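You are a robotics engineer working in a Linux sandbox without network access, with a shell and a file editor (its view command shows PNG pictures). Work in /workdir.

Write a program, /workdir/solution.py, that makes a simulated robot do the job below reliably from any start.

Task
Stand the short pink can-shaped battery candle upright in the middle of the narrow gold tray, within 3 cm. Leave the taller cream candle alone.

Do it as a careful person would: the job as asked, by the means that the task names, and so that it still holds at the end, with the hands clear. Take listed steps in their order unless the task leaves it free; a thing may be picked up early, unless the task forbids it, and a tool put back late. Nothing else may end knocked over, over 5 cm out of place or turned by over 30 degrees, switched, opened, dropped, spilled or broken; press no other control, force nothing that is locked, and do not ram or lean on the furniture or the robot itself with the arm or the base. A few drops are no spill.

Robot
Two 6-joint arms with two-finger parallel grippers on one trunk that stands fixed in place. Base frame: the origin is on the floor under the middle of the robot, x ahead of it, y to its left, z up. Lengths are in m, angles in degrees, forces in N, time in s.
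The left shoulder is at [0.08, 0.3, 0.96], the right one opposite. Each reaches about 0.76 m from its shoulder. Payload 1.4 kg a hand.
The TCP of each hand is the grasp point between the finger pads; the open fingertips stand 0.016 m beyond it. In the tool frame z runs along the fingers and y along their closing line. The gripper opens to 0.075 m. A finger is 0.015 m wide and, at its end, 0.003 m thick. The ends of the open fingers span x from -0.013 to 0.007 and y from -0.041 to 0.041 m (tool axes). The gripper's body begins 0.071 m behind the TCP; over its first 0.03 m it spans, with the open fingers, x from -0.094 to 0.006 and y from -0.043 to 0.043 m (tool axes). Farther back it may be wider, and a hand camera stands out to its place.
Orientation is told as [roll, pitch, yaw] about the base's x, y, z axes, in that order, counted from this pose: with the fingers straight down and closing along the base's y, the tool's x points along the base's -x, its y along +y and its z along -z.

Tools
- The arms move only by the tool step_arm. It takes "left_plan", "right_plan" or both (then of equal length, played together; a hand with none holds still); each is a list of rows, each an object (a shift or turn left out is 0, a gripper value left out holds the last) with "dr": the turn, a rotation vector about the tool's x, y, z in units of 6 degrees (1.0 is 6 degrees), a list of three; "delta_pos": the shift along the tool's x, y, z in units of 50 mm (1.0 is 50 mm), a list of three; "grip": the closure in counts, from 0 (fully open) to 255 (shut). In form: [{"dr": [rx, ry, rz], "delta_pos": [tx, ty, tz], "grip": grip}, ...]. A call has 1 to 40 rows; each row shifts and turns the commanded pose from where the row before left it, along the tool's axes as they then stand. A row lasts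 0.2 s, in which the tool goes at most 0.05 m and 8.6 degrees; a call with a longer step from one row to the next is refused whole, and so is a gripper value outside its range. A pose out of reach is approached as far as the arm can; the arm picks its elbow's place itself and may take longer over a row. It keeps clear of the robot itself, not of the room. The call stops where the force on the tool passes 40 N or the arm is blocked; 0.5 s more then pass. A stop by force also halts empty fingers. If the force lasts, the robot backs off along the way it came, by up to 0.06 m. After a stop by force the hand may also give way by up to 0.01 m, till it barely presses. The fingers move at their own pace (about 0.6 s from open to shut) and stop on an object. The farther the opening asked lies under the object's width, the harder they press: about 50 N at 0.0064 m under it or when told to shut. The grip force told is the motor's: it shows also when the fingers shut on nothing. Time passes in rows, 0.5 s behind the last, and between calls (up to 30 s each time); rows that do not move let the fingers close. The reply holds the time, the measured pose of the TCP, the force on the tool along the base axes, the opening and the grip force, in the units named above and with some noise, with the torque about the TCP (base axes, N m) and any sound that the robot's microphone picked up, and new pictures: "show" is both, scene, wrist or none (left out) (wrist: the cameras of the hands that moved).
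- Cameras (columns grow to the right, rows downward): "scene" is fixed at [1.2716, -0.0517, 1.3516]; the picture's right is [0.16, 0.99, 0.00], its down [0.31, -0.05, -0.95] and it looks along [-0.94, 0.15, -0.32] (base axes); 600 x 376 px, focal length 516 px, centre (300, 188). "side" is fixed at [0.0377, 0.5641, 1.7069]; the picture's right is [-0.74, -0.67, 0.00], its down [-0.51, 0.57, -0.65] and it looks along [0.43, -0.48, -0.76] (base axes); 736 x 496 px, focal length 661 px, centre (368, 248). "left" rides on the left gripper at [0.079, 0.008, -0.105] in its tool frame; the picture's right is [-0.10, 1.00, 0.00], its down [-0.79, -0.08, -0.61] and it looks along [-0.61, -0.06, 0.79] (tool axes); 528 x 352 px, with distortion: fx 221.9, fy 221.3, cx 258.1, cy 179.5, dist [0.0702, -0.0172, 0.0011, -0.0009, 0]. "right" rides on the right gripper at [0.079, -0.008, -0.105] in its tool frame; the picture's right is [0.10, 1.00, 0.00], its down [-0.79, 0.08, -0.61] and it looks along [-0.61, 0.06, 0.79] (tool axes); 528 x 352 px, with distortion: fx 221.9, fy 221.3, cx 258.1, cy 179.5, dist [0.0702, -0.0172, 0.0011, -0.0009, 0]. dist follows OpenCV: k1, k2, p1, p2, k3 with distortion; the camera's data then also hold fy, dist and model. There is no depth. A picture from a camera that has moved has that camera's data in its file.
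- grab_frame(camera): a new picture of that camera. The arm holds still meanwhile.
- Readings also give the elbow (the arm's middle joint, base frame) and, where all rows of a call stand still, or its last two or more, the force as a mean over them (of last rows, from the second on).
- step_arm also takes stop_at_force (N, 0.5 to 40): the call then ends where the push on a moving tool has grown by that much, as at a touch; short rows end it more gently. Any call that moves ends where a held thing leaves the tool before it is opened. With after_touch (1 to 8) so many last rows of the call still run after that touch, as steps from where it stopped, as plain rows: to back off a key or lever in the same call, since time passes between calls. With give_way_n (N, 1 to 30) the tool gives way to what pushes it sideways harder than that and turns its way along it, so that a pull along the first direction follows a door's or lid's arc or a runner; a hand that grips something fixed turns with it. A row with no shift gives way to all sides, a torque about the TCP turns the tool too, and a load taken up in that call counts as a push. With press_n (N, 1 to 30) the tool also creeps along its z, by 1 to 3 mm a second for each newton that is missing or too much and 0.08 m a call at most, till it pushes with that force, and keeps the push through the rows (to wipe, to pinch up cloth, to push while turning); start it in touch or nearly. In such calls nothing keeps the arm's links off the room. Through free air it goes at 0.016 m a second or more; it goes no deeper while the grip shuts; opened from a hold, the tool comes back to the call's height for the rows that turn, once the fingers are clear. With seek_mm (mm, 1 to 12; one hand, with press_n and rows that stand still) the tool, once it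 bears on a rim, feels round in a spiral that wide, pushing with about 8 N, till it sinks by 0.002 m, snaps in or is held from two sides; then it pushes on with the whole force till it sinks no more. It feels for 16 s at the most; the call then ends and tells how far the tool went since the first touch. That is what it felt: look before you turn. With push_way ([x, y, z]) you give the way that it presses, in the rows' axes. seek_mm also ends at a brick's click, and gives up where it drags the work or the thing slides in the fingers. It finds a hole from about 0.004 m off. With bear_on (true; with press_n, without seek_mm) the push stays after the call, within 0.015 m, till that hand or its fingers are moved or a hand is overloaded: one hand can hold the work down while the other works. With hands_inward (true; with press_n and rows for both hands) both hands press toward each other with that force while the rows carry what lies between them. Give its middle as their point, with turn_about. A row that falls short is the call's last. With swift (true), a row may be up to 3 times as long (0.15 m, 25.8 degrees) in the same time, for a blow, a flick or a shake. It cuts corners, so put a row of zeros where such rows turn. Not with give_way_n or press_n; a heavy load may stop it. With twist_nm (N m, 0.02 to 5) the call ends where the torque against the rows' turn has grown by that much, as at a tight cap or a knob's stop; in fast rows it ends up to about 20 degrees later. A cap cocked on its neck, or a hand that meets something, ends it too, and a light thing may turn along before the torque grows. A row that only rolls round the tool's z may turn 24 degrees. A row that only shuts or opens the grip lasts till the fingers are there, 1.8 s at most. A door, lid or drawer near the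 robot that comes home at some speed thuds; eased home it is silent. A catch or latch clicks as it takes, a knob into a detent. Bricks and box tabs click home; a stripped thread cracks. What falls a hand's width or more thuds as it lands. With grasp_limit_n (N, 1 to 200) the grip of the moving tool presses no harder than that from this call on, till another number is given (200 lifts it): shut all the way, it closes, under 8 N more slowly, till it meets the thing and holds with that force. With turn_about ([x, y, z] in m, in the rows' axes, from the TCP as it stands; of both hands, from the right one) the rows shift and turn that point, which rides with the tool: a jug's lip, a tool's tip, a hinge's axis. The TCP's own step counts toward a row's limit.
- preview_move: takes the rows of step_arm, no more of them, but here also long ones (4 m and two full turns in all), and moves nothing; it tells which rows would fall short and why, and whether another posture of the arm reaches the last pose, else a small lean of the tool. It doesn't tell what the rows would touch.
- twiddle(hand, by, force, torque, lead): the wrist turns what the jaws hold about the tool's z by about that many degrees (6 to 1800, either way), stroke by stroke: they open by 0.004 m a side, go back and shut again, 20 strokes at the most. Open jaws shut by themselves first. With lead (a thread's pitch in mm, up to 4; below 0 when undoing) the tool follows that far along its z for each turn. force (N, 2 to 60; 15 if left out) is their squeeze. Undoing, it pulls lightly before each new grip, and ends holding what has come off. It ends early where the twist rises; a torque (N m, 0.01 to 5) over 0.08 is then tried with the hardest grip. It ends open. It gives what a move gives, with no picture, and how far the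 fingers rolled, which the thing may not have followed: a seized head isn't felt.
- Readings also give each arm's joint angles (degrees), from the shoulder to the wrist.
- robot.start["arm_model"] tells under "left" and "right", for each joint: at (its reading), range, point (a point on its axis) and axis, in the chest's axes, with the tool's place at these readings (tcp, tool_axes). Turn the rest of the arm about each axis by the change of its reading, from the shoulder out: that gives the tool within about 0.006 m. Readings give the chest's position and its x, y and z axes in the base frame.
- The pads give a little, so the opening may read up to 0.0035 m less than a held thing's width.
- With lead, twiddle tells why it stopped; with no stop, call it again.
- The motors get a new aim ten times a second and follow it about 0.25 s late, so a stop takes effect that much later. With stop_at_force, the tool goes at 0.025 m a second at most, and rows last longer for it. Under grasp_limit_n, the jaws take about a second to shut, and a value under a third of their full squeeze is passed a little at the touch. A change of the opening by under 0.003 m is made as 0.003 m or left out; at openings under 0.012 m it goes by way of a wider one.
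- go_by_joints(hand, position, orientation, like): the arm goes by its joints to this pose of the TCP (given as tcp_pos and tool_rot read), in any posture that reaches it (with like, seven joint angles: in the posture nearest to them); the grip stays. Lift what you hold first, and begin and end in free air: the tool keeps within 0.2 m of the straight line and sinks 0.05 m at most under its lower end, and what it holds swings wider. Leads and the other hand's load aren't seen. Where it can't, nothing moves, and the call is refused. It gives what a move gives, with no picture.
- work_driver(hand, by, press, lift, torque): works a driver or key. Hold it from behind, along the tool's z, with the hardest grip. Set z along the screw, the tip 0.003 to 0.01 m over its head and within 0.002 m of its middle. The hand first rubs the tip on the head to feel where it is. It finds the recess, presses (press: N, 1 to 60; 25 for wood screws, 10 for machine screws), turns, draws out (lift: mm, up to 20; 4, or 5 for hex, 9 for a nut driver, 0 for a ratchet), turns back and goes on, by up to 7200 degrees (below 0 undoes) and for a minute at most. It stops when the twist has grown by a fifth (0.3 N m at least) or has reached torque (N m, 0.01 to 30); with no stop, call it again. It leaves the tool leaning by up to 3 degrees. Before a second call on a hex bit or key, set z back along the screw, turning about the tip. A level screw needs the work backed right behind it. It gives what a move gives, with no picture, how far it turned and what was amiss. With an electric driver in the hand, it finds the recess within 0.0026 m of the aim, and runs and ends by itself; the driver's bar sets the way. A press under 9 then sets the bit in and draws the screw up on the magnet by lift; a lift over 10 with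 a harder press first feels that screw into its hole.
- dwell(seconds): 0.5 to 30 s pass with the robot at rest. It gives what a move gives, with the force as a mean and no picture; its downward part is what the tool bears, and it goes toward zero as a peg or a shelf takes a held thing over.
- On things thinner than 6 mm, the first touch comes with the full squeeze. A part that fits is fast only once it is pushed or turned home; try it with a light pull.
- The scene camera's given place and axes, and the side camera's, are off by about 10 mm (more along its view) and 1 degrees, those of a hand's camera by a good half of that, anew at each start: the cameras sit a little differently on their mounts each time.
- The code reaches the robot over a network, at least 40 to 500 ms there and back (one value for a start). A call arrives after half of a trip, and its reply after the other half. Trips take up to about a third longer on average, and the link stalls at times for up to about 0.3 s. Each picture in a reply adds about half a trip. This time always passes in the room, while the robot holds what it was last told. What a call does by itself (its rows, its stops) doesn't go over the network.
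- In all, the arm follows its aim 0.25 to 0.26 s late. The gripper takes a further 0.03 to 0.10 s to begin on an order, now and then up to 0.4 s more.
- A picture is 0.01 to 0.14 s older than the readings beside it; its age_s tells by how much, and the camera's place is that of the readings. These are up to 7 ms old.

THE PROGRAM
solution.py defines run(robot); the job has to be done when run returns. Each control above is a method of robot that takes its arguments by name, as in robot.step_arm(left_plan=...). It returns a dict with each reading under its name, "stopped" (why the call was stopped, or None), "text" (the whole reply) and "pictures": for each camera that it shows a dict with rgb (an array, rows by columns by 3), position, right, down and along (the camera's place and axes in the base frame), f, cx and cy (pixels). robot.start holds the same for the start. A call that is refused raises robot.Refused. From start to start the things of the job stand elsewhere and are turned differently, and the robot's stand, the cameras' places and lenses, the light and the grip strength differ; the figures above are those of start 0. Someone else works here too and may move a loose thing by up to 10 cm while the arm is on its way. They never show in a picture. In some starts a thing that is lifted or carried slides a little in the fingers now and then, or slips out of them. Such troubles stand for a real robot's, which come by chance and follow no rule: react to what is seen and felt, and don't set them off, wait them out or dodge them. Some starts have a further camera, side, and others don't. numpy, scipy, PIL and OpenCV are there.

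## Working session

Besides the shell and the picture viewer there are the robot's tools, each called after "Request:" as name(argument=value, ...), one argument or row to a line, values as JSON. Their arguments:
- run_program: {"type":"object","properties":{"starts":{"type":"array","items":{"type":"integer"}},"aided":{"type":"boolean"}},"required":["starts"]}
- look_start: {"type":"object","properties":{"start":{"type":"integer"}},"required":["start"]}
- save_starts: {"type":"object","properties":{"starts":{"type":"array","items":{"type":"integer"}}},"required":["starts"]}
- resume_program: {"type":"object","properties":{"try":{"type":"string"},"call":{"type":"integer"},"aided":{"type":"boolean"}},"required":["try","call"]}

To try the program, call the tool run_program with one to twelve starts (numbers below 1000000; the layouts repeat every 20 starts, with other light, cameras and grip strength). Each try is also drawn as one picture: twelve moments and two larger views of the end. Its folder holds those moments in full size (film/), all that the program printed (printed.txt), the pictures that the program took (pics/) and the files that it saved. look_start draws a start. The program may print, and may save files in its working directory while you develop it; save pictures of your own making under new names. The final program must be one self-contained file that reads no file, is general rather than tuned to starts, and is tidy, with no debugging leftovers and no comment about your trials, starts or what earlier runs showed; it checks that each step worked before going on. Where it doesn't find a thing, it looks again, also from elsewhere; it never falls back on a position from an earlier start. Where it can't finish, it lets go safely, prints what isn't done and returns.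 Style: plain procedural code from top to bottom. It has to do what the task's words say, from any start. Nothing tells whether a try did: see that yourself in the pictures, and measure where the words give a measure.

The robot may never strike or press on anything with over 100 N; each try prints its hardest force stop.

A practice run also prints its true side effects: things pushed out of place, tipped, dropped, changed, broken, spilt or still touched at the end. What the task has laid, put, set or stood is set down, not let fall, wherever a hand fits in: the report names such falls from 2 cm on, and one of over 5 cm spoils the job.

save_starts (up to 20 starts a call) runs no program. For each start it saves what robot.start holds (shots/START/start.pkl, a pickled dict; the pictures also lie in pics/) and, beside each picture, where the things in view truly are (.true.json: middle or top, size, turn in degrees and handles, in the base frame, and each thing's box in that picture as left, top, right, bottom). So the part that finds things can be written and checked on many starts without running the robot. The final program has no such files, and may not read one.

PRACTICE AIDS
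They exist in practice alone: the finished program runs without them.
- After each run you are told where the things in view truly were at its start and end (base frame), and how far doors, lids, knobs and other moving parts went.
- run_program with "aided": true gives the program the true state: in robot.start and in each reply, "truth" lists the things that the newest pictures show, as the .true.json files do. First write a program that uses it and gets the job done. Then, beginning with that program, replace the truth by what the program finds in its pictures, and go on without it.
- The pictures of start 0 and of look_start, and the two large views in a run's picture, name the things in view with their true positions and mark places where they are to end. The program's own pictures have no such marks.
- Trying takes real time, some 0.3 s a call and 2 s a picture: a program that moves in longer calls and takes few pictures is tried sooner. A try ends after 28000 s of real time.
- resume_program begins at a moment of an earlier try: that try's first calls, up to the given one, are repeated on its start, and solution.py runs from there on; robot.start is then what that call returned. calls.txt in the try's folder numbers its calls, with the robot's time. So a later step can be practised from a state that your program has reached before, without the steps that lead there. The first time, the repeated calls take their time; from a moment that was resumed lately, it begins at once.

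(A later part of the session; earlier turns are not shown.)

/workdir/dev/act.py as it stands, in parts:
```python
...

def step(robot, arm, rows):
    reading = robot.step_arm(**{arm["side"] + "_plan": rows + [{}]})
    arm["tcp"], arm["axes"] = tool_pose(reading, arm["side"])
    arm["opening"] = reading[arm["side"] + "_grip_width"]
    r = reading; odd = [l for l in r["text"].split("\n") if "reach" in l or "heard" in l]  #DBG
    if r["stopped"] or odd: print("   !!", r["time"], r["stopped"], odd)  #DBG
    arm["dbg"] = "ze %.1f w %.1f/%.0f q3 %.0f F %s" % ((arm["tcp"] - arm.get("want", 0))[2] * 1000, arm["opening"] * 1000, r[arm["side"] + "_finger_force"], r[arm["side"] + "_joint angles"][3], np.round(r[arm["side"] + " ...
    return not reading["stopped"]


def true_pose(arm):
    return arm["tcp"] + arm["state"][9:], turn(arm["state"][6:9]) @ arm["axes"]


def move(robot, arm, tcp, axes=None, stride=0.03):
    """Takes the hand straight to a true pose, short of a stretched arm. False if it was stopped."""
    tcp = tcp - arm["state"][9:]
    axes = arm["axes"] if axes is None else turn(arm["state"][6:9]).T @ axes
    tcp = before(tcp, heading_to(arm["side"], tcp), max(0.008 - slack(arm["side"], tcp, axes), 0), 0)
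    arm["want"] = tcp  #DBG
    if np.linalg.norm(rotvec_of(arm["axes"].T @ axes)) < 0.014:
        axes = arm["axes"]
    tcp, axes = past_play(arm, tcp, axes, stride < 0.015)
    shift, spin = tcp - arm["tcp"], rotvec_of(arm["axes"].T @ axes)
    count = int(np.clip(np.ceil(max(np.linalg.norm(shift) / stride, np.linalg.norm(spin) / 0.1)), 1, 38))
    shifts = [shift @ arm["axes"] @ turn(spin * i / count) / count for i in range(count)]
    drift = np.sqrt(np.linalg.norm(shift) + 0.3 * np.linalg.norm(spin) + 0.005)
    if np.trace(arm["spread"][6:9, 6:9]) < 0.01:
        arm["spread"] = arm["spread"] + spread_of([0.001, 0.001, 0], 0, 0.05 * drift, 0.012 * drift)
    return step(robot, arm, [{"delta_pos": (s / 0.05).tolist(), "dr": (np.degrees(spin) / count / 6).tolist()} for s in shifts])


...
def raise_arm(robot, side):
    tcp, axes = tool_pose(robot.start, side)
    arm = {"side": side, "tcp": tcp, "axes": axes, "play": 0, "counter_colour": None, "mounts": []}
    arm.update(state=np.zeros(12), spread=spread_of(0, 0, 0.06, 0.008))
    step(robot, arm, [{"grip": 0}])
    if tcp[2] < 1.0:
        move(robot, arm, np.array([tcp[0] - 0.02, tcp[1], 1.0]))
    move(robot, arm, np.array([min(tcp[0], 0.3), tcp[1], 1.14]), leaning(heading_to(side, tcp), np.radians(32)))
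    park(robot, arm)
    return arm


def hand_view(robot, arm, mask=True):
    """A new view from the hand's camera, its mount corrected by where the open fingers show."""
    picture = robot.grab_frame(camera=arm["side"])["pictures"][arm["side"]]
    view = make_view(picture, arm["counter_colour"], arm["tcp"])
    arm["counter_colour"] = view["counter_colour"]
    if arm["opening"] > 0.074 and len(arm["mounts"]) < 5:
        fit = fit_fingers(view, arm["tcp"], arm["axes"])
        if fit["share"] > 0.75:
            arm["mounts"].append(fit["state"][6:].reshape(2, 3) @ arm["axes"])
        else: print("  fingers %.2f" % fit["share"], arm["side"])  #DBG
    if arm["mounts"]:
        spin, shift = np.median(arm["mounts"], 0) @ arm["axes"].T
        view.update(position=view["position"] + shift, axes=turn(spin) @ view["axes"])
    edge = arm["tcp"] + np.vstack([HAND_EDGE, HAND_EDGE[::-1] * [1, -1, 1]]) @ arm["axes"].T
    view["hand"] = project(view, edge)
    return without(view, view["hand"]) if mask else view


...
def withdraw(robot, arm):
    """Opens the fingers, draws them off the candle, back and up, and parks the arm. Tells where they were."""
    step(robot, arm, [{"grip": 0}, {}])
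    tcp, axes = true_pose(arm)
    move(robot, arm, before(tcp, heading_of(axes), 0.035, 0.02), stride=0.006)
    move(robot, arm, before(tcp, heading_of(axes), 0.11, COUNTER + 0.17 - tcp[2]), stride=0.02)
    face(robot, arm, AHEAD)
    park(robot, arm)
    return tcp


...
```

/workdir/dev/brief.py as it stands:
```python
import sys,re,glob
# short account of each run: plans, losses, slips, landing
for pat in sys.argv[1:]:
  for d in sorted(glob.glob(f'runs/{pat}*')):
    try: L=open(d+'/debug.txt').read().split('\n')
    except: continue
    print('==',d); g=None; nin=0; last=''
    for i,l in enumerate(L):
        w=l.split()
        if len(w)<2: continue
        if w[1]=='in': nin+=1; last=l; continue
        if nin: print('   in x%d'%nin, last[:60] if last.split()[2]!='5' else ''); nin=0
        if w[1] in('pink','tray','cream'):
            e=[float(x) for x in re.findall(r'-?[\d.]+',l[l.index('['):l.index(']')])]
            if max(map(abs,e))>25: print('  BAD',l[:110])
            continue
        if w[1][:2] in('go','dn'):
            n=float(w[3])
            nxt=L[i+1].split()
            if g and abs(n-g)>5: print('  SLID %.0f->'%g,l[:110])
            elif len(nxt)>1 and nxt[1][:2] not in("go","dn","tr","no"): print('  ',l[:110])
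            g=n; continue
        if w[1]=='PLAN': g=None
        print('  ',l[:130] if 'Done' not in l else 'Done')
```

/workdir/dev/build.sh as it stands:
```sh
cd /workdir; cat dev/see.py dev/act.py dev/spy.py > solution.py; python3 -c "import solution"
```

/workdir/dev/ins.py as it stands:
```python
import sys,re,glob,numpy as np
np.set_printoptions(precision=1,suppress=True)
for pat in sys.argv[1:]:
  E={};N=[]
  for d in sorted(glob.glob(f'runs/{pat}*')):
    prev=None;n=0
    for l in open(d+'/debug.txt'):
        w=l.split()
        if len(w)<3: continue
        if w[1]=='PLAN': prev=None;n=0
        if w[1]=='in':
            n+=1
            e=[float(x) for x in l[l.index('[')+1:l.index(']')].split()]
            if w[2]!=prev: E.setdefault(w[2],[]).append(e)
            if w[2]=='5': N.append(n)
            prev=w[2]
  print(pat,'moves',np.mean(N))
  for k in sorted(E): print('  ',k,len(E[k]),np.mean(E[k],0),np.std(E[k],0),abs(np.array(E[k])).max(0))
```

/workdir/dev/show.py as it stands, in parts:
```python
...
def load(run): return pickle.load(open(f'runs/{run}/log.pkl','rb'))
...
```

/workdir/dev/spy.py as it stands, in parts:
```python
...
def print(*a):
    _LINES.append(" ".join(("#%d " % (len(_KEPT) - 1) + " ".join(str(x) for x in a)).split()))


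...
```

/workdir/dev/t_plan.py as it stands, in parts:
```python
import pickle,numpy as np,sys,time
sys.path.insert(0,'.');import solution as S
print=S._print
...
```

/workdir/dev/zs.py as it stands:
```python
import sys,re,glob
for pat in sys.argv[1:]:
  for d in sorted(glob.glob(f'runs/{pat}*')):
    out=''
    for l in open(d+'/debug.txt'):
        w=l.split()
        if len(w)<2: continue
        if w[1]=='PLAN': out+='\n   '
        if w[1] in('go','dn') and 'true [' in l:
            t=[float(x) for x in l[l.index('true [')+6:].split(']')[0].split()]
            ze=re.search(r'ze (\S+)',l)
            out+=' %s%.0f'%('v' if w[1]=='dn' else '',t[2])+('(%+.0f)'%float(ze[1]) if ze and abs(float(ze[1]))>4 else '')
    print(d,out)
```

Request:
run_program(
  starts=[206,208,203,218],
  aided=true,
)

```text
start 206: the program ran to its end; ended at 175 s after 103 calls; force stops 0; side effects: none; picture: runs/021_start206/film.png
truly, at the start (base frame, m): battery candle middle [0.551, -0.119, 0.976], turned 172.0 degrees; candle tray top [0.542, 0.08, 0.924], turned 53.0 degrees; battery candle middle [0.574, -0.25, 0.993], turned -90.0 degrees; cream candle button middle [0.559, -0.25, 1.045], slid to -0.0 (shut 0.0, open 0.002); gold candle tray middle [0.542, 0.08, 0.929], turned 53.0 degrees; pink candle button middle [0.553, -0.104, 1.01], slid to -0.0 (shut 0.0, open 0.002)
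truly, at the end (base frame, m): battery candle middle [0.543, 0.078, 0.98], turned -106.0 degrees; candle tray top [0.542, 0.08, 0.924], turned 53.0 degrees; cream candle button middle [0.559, -0.25, 1.045], slid to -0.0 (shut 0.0, open 0.002); battery candle middle [0.574, -0.25, 0.993], turned -90.0 degrees
truly, parts that move: cream candle button slides from 0 (shut) to 2 (open) mm: -0 at the start, -0 to -0 on the way, -0 at the end; pink candle button slides from 0 (shut) to 2 (open) mm: -0 at the start, -0 to -0 on the way, -0 at the end; purple gift box lid turns from 0 (shut) to 115 (open) degrees: 0.1 at the start, 0.1 to 0.1 on the way, 0.1 at the end; spray bottle trigger turns from 0 (shut) to 20 (open) degrees: -0 at the start, -0 to -0 on the way, -0 at the end
#84 Done: the pink candle stands in the middle of the gold tray.

start 208: the program ran to its end; ended at 177 s after 99 calls; force stops 0; side effects: none; picture: runs/021_start208/film.png
truly, at the start (base frame, m): battery candle middle [0.506, -0.031, 0.976], turned -40.0 degrees; candle tray top [0.506, 0.165, 0.924], turned 113.0 degrees; gold candle tray middle [0.506, 0.165, 0.929], turned 113.0 degrees; pink candle button middle [0.496, -0.043, 1.01], slid to -0.0 (shut 0.0, open 0.002); orange-handled panda mug middle [0.717, 0.295, 0.96], turned -90.0 degrees; purple gift box lid middle [0.699, 0.12, 1.036], turned to 0.1 degrees (shut 0.0, open 115.0); gift box middle [0.705, 0.12, 0.977], turned -90.0 degrees; cream candle button middle [0.59, -0.2, 1.045], slid to -0.0 (shut 0.0, open 0.002)
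truly, at the end (base frame, m): battery candle middle [0.508, 0.166, 0.98], turned 36.0 degrees; candle tray top [0.506, 0.165, 0.924], turned 113.0 degrees; pink candle button middle [0.517, 0.154, 1.014], slid to -0.0 (shut 0.0, open 0.002); cream candle button middle [0.59, -0.2, 1.045], slid to -0.0 (shut 0.0, open 0.002); gold candle tray middle [0.506, 0.165, 0.929], turned 113.0 degrees; battery candle middle [0.605, -0.2, 0.993], turned -90.0 degrees
truly, parts that move: pink candle button slides from 0 (shut) to 2 (open) mm: -0 at the start, -0 to -0 on the way, -0 at the end; purple gift box lid turns from 0 (shut) to 115 (open) degrees: 0.1 at the start, 0.1 to 0.1 on the way, 0.1 at the end; cream candle button slides from 0 (shut) to 2 (open) mm: -0 at the start, -0 to -0 on the way, -0 at the end; spray bottle trigger turns from 0 (shut) to 20 (open) degrees: -0 at the start, -0 to -0 on the way, -0 at the end
#80 Done: the pink candle stands in the middle of the gold tray.

start 203: the program ran to its end; ended at 265 s after 186 calls; force stops 0; side effects: none; picture: runs/021_start203/film.png
truly, at the start (base frame, m): battery candle middle [0.501, -0.182, 0.976], turned -58.0 degrees; candle tray top [0.578, 0.239, 0.924], turned -92.0 degrees; pink candle button middle [0.488, -0.19, 1.01], slid to -0.0 (shut 0.0, open 0.002); gold candle tray middle [0.578, 0.239, 0.929], turned -92.0 degrees; battery candle middle [0.666, -0.3, 0.993], turned -90.0 degrees; cream candle button middle [0.651, -0.3, 1.045], slid to -0.0 (shut 0.0, open 0.002)
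truly, at the end (base frame, m): battery candle middle [0.581, 0.238, 0.98], turned -10.0 degrees; candle tray top [0.578, 0.239, 0.924], turned -92.0 degrees; pink candle button middle [0.578, 0.223, 1.014], slid to -0.0 (shut 0.0, open 0.002); cream candle button middle [0.651, -0.3, 1.045], slid to -0.0 (shut 0.0, open 0.002); gold candle tray middle [0.578, 0.239, 0.929], turned -92.0 degrees; battery candle middle [0.666, -0.3, 0.993], turned -90.0 degrees
truly, parts that move: pink candle button slides from 0 (shut) to 2 (open) mm: -0 at the start, -0 to -0 on the way, -0 at the end; cream candle button slides from 0 (shut) to 2 (open) mm: -0 at the start, -0 to -0 on the way, -0 at the end; purple gift box lid turns from 0 (shut) to 115 (open) degrees: 0.1 at the start, 0.1 to 0.1 on the way, 0.1 at the end
#144 Done: the pink candle stands in the middle of the gold tray.

start 218: the program ran to its end; ended at 144 s after 89 calls; force stops 0; side effects: none; picture: runs/021_start218/film.png
truly, at the start (base frame, m): battery candle middle [0.556, -0.152, 0.976], turned 12.0 degrees; candle tray top [0.554, 0.07, 0.924], turned -151.0 degrees; battery candle middle [0.58, -0.41, 0.993], turned -90.0 degrees; pink candle button middle [0.559, -0.167, 1.01], slid to -0.0 (shut 0.0, open 0.002); cream candle button middle [0.565, -0.41, 1.045], slid to -0.0 (shut 0.0, open 0.002); gold candle tray middle [0.554, 0.07, 0.929], turned -151.0 degrees; sponge middle [0.72, -0.4, 0.936]
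truly, at the end (base frame, m): battery candle middle [0.553, 0.072, 0.98], turned 89.0 degrees; candle tray top [0.554, 0.07, 0.924], turned -151.0 degrees; cream candle button middle [0.565, -0.41, 1.045], slid to -0.0 (shut 0.0, open 0.002); battery candle middle [0.58, -0.41, 0.993], turned -90.0 degrees
truly, parts that move: pink candle button slides from 0 (shut) to 2 (open) mm: -0 at the start, -0 to -0 on the way, -0 at the end; cream candle button slides from 0 (shut) to 2 (open) mm: -0 at the start, -0 to -0 on the way, -0 at the end; purple gift box lid turns from 0 (shut) to 115 (open) degrees: 0.1 at the start, 0.1 to 0.1 on the way, 0.1 at the end; spray bottle trigger turns from 0 (shut) to 20 (open) degrees: -0 at the start, -0 to -0 on the way, -0 at the end
#71 Done: the pink candle stands in the middle of the gold tray.
```

```bash
cd /workdir && sh dev/build.sh; python3 dev/brief.py 021 | grep -v "pose z\|Done\| off " | cut -c1-150; python3 dev/zs.py 021 | grep -v "^ *$"; python3 dev/ins.py 021
```

```text
== runs/021_start203
   #11 PLAN right [520. 0. 920.] lean 40 cost 2.2 pull 0.00 cream 0.128 [-60. 0.]
   in x1 #12 in 0 [ 1.3 -4.7 0.3] E [-1.3 3.7 -2. ] m0.93 v1.00 u0.4 
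   #13 lost pink m0.92 v0.85 u8.7
   #13 !! 47.4 None ['right hand out of reach, approached as far as the arm can: row 4 (row 4: joint 4 at its end (1 is at the should
   #25 PLAN right [520. 0. 920.] lean 40 cost 2.2 pull 0.00 cream 0.088 [-60. 0.]
   in x8 
   #79 PLAN left tray lean 63 cost 4.4 pull 0.00 cream 0.222 [60. 0.]
   in x19 
== runs/021_start206
   #11 PLAN right tray lean 51 cost 2.3 pull 0.00 cream 0.055 [-60. 0.]
   #11 fingers 0.74 right
   in x1 #12 in 0 [ 1.8 -2.9 -2.7] E [ 0.8 -0.8 0.5] m1.00 v1.00 u0.5
   #13 lost pink m0.91 v1.00 u7.0
   #13 !! 49.6 None ['right hand out of reach, approached as far as the arm can: row 4 (row 4: joint 4 at its end (1 is at the should
   #25 PLAN right tray lean 64 cost 8.5 pull 0.00 cream 0.025 [-60. 0.]
   in x6 
   #59 no tray 0.21097134197766745
== runs/021_start208
   #11 PLAN right tray lean 60 cost 3.6 pull 0.00 cream 0.129 [-60. 0.]
   in x2 #13 in 1 [-1.1 -4.1 1.5] E [ 4.1 1.6 -0.2] m0.82 v1.00 u0.7 
   #14 lost pink m0.07 v1.00 u0.7
   #14 !! 51.5 None ['right hand out of reach, approached as far as the arm can: row 3 (row 3: joint 4 at its end (1 is at the should
   #26 PLAN right tray lean 59 cost 3.4 pull 0.00 cream 0.083 [-60. 0.]
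   in x8 
   #38 no tray 0.34144724279529637
   #68 dn grip 59.6 h0.51 foot [-1. -0.2 3.1] true [ 0.1 -2.2 5. ] 1 m0.71 v0.53 u0.5 ze 3.5 w 70.8/50 q3 50 F [5
   #68 !! 149.7 None ["right hand out of reach, approached as far as the arm can: row 1 (row 1: the arm can't take that pose from thi
== runs/021_start218
   #11 PLAN right tray lean 51 cost 2.3 pull 0.00 cream 0.169 [-60. 0.]
   in x1 #12 in 0 [ 4.3 -4.7 -7.5] E [ 3.2 -3.1 -0.3] m1.00 v1.00 u0.
   #12 fingers 0.68 right
   in x3 #15 in 2 [-1.1 -1.5 -1.4] E [ 4.9 0.2 -0.4] m0.97 v1.00 u0.4
   #15 fingers 0.74 right
   in x6 
   #59 dn grip 54.5 h0.70 foot [2.8 1.1 4.4] true [-1.3 1.9 5. ] 2 m0.98 v0.25 u0.5 ze 4.9 w 71.1/48 q3 52 F [5 5
   #59 !! 117.5 None ["right hand out of reach, approached as far as the arm can: row 1 (row 1: the arm can't take that pose from thi
runs/021_start203 
    23(-6) 17 13 1(-9) 10 8 12 v9(+6) v1 v2(+6) v3(+6) v3(+5) v3(+5)
    14(-14) 35(+6) 29 29 27 28 30 22(-6) 27 28 v29 v27(+6) v27 v22 v14 v6 v5
runs/021_start206 
    12(-17) 32 29 28 31 28 29 33 29 31 v30(+7) v20 v16 v11 v6 v4 v4(+5)
runs/021_start208 
    19(-11) 32 32 25(-6) 28 32 31 31 23(-4) 31 29 v23 v13 v12 v6 v5
runs/021_start218 
    16(-12) 37(+5) 32 33 36(+6) 19(-8) 22(-6) 34(+6) 28 30 v24 v17 v10 v7 v5 v5(+5)
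021 moves 10.2
   0 8 [ 2.2 -5.8 -1.3] [2.  2.3 4.1] [ 5.6 10.2  7.5]
   1 6 [-5.3 -1.6  0.9] [2.8 2.4 2.8] [10.4  4.1  4.2]
   2 5 [ 5.8 -3.8  7.1] [0.9 0.7 1.8] [7.3 4.6 9. ]
   3 5 [-0.3  0.7 -3.2] [3.2 1.4 2.9] [5.7 2.3 6.6]
   4 5 [0.5 0.5 2.2] [1.  1.5 2.8] [2.1 2.7 4.9]
   5 5 [0.9 0.5 0.5] [0.4 1.3 2. ] [1.4 2.  3.8]
```

```bash
cd /workdir && grep -h '!!' runs/021*/debug.txt | cut -c1-400; python3 - <<'EOF'
import pickle,numpy as np
np.set_printoptions(precision=2,suppress=True)
for d in ('218','203'):
  st,c=pickle.load(open('/workdir/runs/021_start%s/calls.pkl'%d,'rb'))
  I=[i for i,(kw,r) in enumerate(c) if 'reach' in r['text']][0]
  for kw,r in c[I-3:I+3]:
    s=list(kw)[0][:-5]
    print(r['time'],s,len(kw[s+'_plan']),r[s+'_joint angles'],r[s+'_tcp_pos'],r[s+'_tool_rot'],r[s+'_grip_width'], 'OUT' if 'reach' in r['text'] else '')
  print()
EOF
grep -l "can't take" runs/0*/debug.txt; grep " in " runs/021_start203/debug.txt | tail -19 | cut -c1-160
```

```text
#13 !! 47.4 None ['right hand out of reach, approached as far as the arm can: row 4 (row 4: joint 4 at its end (1 is at the shoulder); short by 0.018 m and 0.0 degrees)']
#13 !! 49.6 None ['right hand out of reach, approached as far as the arm can: row 4 (row 4: joint 4 at its end (1 is at the shoulder); short by 0.017 m and 0.0 degrees)']
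#14 !! 51.5 None ['right hand out of reach, approached as far as the arm can: row 3 (row 3: joint 4 at its end (1 is at the shoulder); short by 0.021 m and 1.0 degrees)']
#68 !! 149.7 None ["right hand out of reach, approached as far as the arm can: row 1 (row 1: the arm can't take that pose from this posture; short by 0.0 m and 4.0 degrees)"]
#59 !! 117.5 None ["right hand out of reach, approached as far as the arm can: row 1 (row 1: the arm can't take that pose from this posture; short by 0.0 m and 3.0 degrees)"]
110.0 right 2 [36.2, 48.0, 0.0, 49.1, 34.1, 90.1, -0.5] [0.5597, 0.065, 0.9743] [-0.7, -48.8, 37.0] 0.0711 
112.2 right 3 [36.2, 47.8, 0.0, 50.4, 32.5, 90.1, -0.5] [0.5608, 0.0662, 0.9715] [-0.7, -49.3, 37.1] 0.0711 
114.4 right 3 [36.1, 47.1, 0.0, 52.1, 30.8, 90.1, -0.6] [0.5617, 0.0654, 0.9714] [-0.7, -50.0, 37.0] 0.0711 
117.5 right 3 [36.1, 47.2, 0.0, 51.9, 31.0, 90.1, -0.6] [0.5618, 0.0648, 0.9709] [-0.8, -49.8, 36.9] 0.075 OUT
120.0 right 8 [36.2, 39.4, 0.0, 58.3, 33.4, 90.1, -0.6] [0.5372, 0.0481, 1.0001] [-0.8, -49.0, 37.1] 0.075 
122.3 right 7 [35.9, 21.3, 0.0, 68.0, 41.4, 89.9, -0.9] [0.476, 0.0012, 1.0791] [-0.9, -49.3, 37.3] 0.075 

41.4 right 6 [38.4, 12.1, 0.0, 81.6, 66.7, 126.0, 63.5] [0.4009, -0.1136, 1.0371] [4.0, -40.1, -33.0] 0.0749 
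43.5 right 3 [38.4, 12.1, 0.0, 81.6, 66.7, 126.0, 63.5] [0.4009, -0.1135, 1.0372] [4.0, -40.2, -33.0] 0.0749 
45.8 right 8 [43.8, 12.9, 0.0, 75.8, 76.1, 127.1, 69.9] [0.3728, -0.0936, 1.0558] [3.5, -39.5, -32.5] 0.0749 
47.4 right 6 [51.2, 13.7, 0.0, 69.4, 87.1, 128.8, 78.9] [0.3338, -0.0716, 1.0767] [3.6, -39.7, -32.5] 0.0749 OUT
50.5 right 12 [29.2, -11.2, 0.0, 71.5, 79.5, 91.1, 0.7] [0.2996, -0.169, 1.1804] [-0.6, -40.2, 28.3] 0.0749 
53.6 right 12 [-32.4, -11.6, 0.0, 71.6, 80.2, 89.2, -0.8] [0.2881, -0.4428, 1.1802] [0.2, -39.7, -31.4] 0.0749 

runs/021_start208/debug.txt
runs/021_start218/debug.txt
#81 in 1 [-10.4 -4.1 3. ] E [-0.5 4.4 -1.6] m0.71 v1.00 u2.2 est-true [-3.1 3.4 0.5] ze 2.8 w 74.9/0 q3 52 F [-2 6 -3]
#82 in 2 [ 4.7 -4.6 8.6] E [ 0.3 4.8 -1.8] m0.80 v1.00 u1.1 est-true [-2.4 3.5 0.5] ze -4.5 w 74.9/0 q3 33 F [-4 5 -2]
#83 in 2 [ 0.6 -5.4 -0.3] E [ 0.4 4.6 -1.3] m0.81 v1.00 u0.9 est-true [-2.4 3.8 0.5] ze 1.8 w 74.9/0 q3 32 F [-2 2 -2]
#84 in 2 [ 1.4 -6.9 -2.4] E [ 0.4 4.7 -1.1] m0.81 v1.00 u0.4 est-true [-2.4 3.8 0.5] ze 2.0 w 74.9/0 q3 31 F [ 1 0 -1]
#85 in 2 [ 0.7 -5.9 1. ] E [ 0.5 4.6 -1.3] m0.82 v1.00 u0.4 est-true [-2.6 3.6 0.5] ze -1.3 w 74.9/0 q3 31 F [-2 4 -1]
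#86 in 2 [ 0.7 -5.8 1. ] E [ 0.5 4.6 -1.1] m0.80 v1.00 u0.6 est-true [-2.9 3.5 0.5] ze -0.9 w 74.9/0 q3 31 F [-1 4 -1]
#87 in 2 [ 0.8 -6.2 1.5] E [ 0.5 4.5 -0.7] m0.80 v1.00 u0.9 est-true [-3.2 3.3 0.5] ze -1.1 w 74.9/0 q3 28 F [-1 4 0]
#88 in 2 [ 2. -4.3 -1.2] E [ 0.4 4.7 -0.9] m0.80 v1.00 u0.5 est-true [-3.2 3.4 0.5] ze 1.0 w 74.9/0 q3 32 F [ 5 -7 2]
#89 in 2 [ 1.7 -5.6 -2.7] E [ 0.3 4.7 -0.7] m0.82 v1.00 u0.2 est-true [-3.2 3.5 0.5] ze 2.5 w 74.9/0 q3 34 F [ 3 -5 1]
#90 in 2 [ 1.3 -4.4 -0.6] E [ 0.5 4.6 -0.9] m0.83 v1.00 u0.5 est-true [-3.5 3.4 0.5] ze 1.0 w 74.9/0 q3 34 F [ 1 -3 2]
#91 in 2 [ 2.2 -5.8 -1.2] E [ 0.5 4.4 -0.6] m0.78 v1.00 u0.3 est-true [-3.4 3.5 0.5] ze 1.2 w 74.9/0 q3 34 F [-1 2 -1]
#92 in 2 [ 3.1 -3.3 2.9] E [ 0.4 4.6 -0.7] m0.81 v1.00 u0.8 est-true [-3.2 3.5 0.5] ze -4.0 w 74.9/0 q3 33 F [-2 4 -1]
#93 in 3 [5.7 2.2 1.4] E [-0.2 4.8 0.2] m0.86 v1.00 u1.6 est-true [-2.3 4.2 0.5] ze -2.4 w 74.9/0 q3 32 F [-2 1 0]
#94 in 3 [ 0.9 2.3 -0.8] E [-0.3 4.6 0.3] m0.89 v1.00 u0.6 est-true [-2.2 4.5 0.5] ze 0.6 w 74.9/0 q3 39 F [ 2 -3 0]
#95 in 3 [ 0.2 0.5 -3.6] E [-0.3 4.4 0.3] m0.89 v1.00 u0.3 est-true [-2.1 4.5 0.5] ze 3.6 w 74.9/0 q3 41 F [ 2 -6 2]
#96 in 4 [-0.6 -1.4 4.7] E [-0.1 4. -0. ] m0.88 v1.00 u0.7 est-true [-2.2 4.3 0.5] ze -5.5 w 74.9/0 q3 42 F [ 0 -3 1]
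#97 in 4 [-1. -0.6 -1.2] E [-0.1 3.9 -0.1] m0.83 v1.00 u0.3 est-true [-2.2 4.1 0.5] ze 1.0 w 74.9/0 q3 39 F [-4 6 -2]
#98 in 5 [ 0.4 -1.4 -1. ] E [-0.1 3.8 -0.3] m0.85 v0.85 u0.5 est-true [-2.4 4. 0.5] ze 0.4 w 74.9/0 q3 38 F [-4 4 -1]
#144 Done: the pink candle stands in the middle of the gold tray.
```

```bash
cd /workdir && python3 - <<'EOF'
s=open('dev/act.py').read()
s=s.replace('''def step(robot, arm, rows):
    reading = robot.step_arm(**{arm["side"] + "_plan": rows + [{}]})
''','''def step(robot, arm, rows):
    """Plays the rows and notes where the hand got to. False if they were refused or stopped."""
    try:
        reading = robot.step_arm(**{arm["side"] + "_plan": rows + [{}]})
    except robot.Refused:
        return False
''')
s=s.replace('''def true_pose(arm):
''','''def is_open(arm):
    return arm["opening"] > 0.074


def open_fingers(robot, arm):
    for _ in range(3):
        if step(robot, arm, [{"grip": 0}, {}]) and is_open(arm):
            break


def true_pose(arm):
''')
s=s.replace('''    step(robot, arm, [{"grip": 0}])
''','''    open_fingers(robot, arm)
''').replace('''    step(robot, arm, [{"grip": 0}, {}])
    tcp, axes = true_pose(arm)''','''    open_fingers(robot, arm)
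    tcp, axes = true_pose(arm)''').replace('''    if arm["opening"] > 0.074 and len''','''    if is_open(arm) and len''')
s=s.replace('"play": 0, "counter_colour"','"opening": 0, "play": 0, "counter_colour"')
s=s.replace('true_pose','hand_pose').replace('''def hand_pose(arm):
''','''def hand_pose(arm):
    """The hand's pose as read, corrected by the error that its camera has shown."""
''').replace('straight to a true pose','straight to a corrected pose')
open('dev/act.py','w').write(s)
EOF
cat > dev/final.sh <<'EOF'
cd /workdir
python3 - <<'PY'
import re
text = open('dev/head.txt').read() + open('dev/see.py').read() + open('dev/act.py').read()
text = ''.join(l for l in text.splitlines(True) if '#DBG' not in l)
open('solution.py', 'w').write(re.sub(r'\n{4,}', '\n\n\n', text).rstrip() + '\n')
PY
python3 -c "import solution"; python3 -m pyflakes solution.py 2>/dev/null; wc solution.py; awk 'length>120' solution.py | wc -l
EOF
cat > dev/head.txt <<'EOF'
"""Stands the short pink candle in the middle of the gold tray.

Each round finds the tray and both candles by fitting their outlines to the pictures, steers the fingers round the
pink one by the hand's camera, carries it low, sets it down and withdraws. The next round checks where it stands.
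"""
EOF
sh dev/final.sh; awk 'length>120 {print FNR": "$0}' solution.py; which black ruff autopep8 yapf
```

```text
  860  5558 42129 solution.py
30
25: FINGER = np.array([[-17.6, 37.5, 4.3], [-7.4, 37.5, 14.3], [3, 37.5, 16], [3, 40.2, 16], [3, 44.3, -10], [3, 48, -19]]) / 1000
26: HAND_EDGE = np.vstack([[-0.044, 0.0375, -0.031], FINGER, [[0.004, 0.061, -0.04], [0, 0.07, -0.06], [-0.02, 0.052, -0.088]]])
157:     return dict(view, position=view["pivot"] + state[9:] + error @ (view["position"] - view["pivot"]), axes=error @ view["axes"])
188:         contrast *= ramp(np.mean([sample(view[kind], at[:, 6:-6] + k * normal[:, None]) for k in (4, 6, 8)], 0), 0.5, 0.25)
208:         slopes = np.stack([((pixels_of(view, state + d, points) - pixels) * normal).sum(1) for d in 1e-5 * np.eye(12)], 1) / 1e-5
239:     inside = np.mean([top_down(view, kind, share * shape[3]) for share in ([0.5] if kind == "tray" else [0.2, 0.5, 0.8, 1.0])], 0)
255:     half = [(angle, 0) for angle in np.radians([-90, -45, 0, 45])] + [(np.pi / 2, share) for share in (0, 0.25, 0.5, 0.75)]
256:     corners = [project(view, np.insert(GRID + RADIUS * (np.cos(angle) * toward + np.sin(angle) * across), 2, COUNTER + share * SHAPES[kind][3], -1))
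261:         score += np.clip((sample(view["grain"], (p + q) / 2) * np.dstack([x * x - y * y, 2 * x * y])).sum(-1), -0.1, 0.4)
288:     spread = spread_of([sigma, sigma, 0.003 * (kind == "pink") + RADIUS * tilt], [tilt, tilt, 5 * sigma * (kind == "tray")], 0, 0)
296:     return sorted((fit_outline(view, kind, *prior_at(kind, place, 0.05, camera)) for place in places), key=merit, reverse=True)
326:     [0, 41, 16], [4, 50, -20], [4, 68, -50], [-35, 68, -45], [-75, 68, -45], [-94, 43, -85], [6, 43, -85], [30, 8, -120],
436:     return step(robot, arm, [{"delta_pos": (s / 0.05).tolist(), "dr": (np.degrees(spin) / count / 6).tolist()} for s in shifts])
444:     tcp, axes = before(base, heading, -0.22 - 0.05 * far, 0.17 + 0.05 * far), leaning(heading, np.radians(30 + 10 * far))
497:     found = [(fit, i) for i, (view, camera) in enumerate(views) for fit in search(view, kind, camera) if merit(fit) > 0.6]
499:     groups = [{i: fit for fit, i in reversed(found) if np.linalg.norm(fit["state"][:2] - seed["state"][:2]) < near} for seed, _ in found]
522:     """The pink candle's foot and tilt where it may be standing in the tray or leaning on its rim, which hides its foot."""
589:     for swing_in, swing_out, pull in product(np.radians([0, -20, 20, -40, 40, -60, 60]), np.radians([0, -25, 25]), pulls):
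595:         route += [(start, first, 0, 0), (start, first, pull, OVER_COUNTER), (goal, last, 0, OVER_RIM), (goal, last, 0, 0), (goal, last, 0.1, 0.07)]
610:             best = {"cost": cost, "side": side, "goal": goal, "lean": lean, "height": height, "swings": (swing_in, swing_out), "pull": pull}
635:         fit = max([fit] + [fit_outline(view, kind, arm["state"], arm["spread"], guess, (24, 16, 12, 8, 5, 3, 3)) for guess in guesses], key=merit)
647:     """Steers the open fingers round the candle by the hand's camera. False if it isn't there or they don't get round."""
658:         if not move(robot, arm, before(grasp_point(arm, plan), heading, back, above), axes, 0.03 if stage < 2 else 0.008):
660:         if not follow(arm, hand_view(robot, arm, mask=stage < 3), "pink") or np.linalg.norm(arm["state"][:2] - place[:2]) > 0.04:
702:         prior = np.concatenate([arm["tcp"] + arm["axes"] @ arm["held"][0] - slide * axes[:, 2], rotvec_of(axes), np.zeros(6)])
718:     """Takes the held candle's foot to a place. With a heading, the hand turns that way and rights the candle as far as its reach allows."""
730:     """Follows the tray past the held candle, and searches for it with all cameras if that fails. True if the hand sees it."""
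809:     """Lowers the candle between the long rims, lifting it and trying beside that if it catches on one. True if it is in."""
820:     """Brings the held candle to rest at the plan's goal, or on the counter if it slides on the way or won't go into the tray."""
824:         carry(robot, arm, dict(plan, goal=things["pink"], into_tray=False, pull=0, swings=plan["swings"][::-1]), things, cameras)which: no black in (/usr/local/sbin:/usr/local/bin:/usr/sbin:/usr/bin:/sbin:/bin)
which: no ruff in (/usr/local/sbin:/usr/local/bin:/usr/sbin:/usr/bin:/sbin:/bin)
which: no autopep8 in (/usr/local/sbin:/usr/local/bin:/usr/sbin:/usr/bin:/sbin:/bin)
which: no yapf in (/usr/local/sbin:/usr/local/bin:/usr/sbin:/usr/bin:/sbin:/bin)
```

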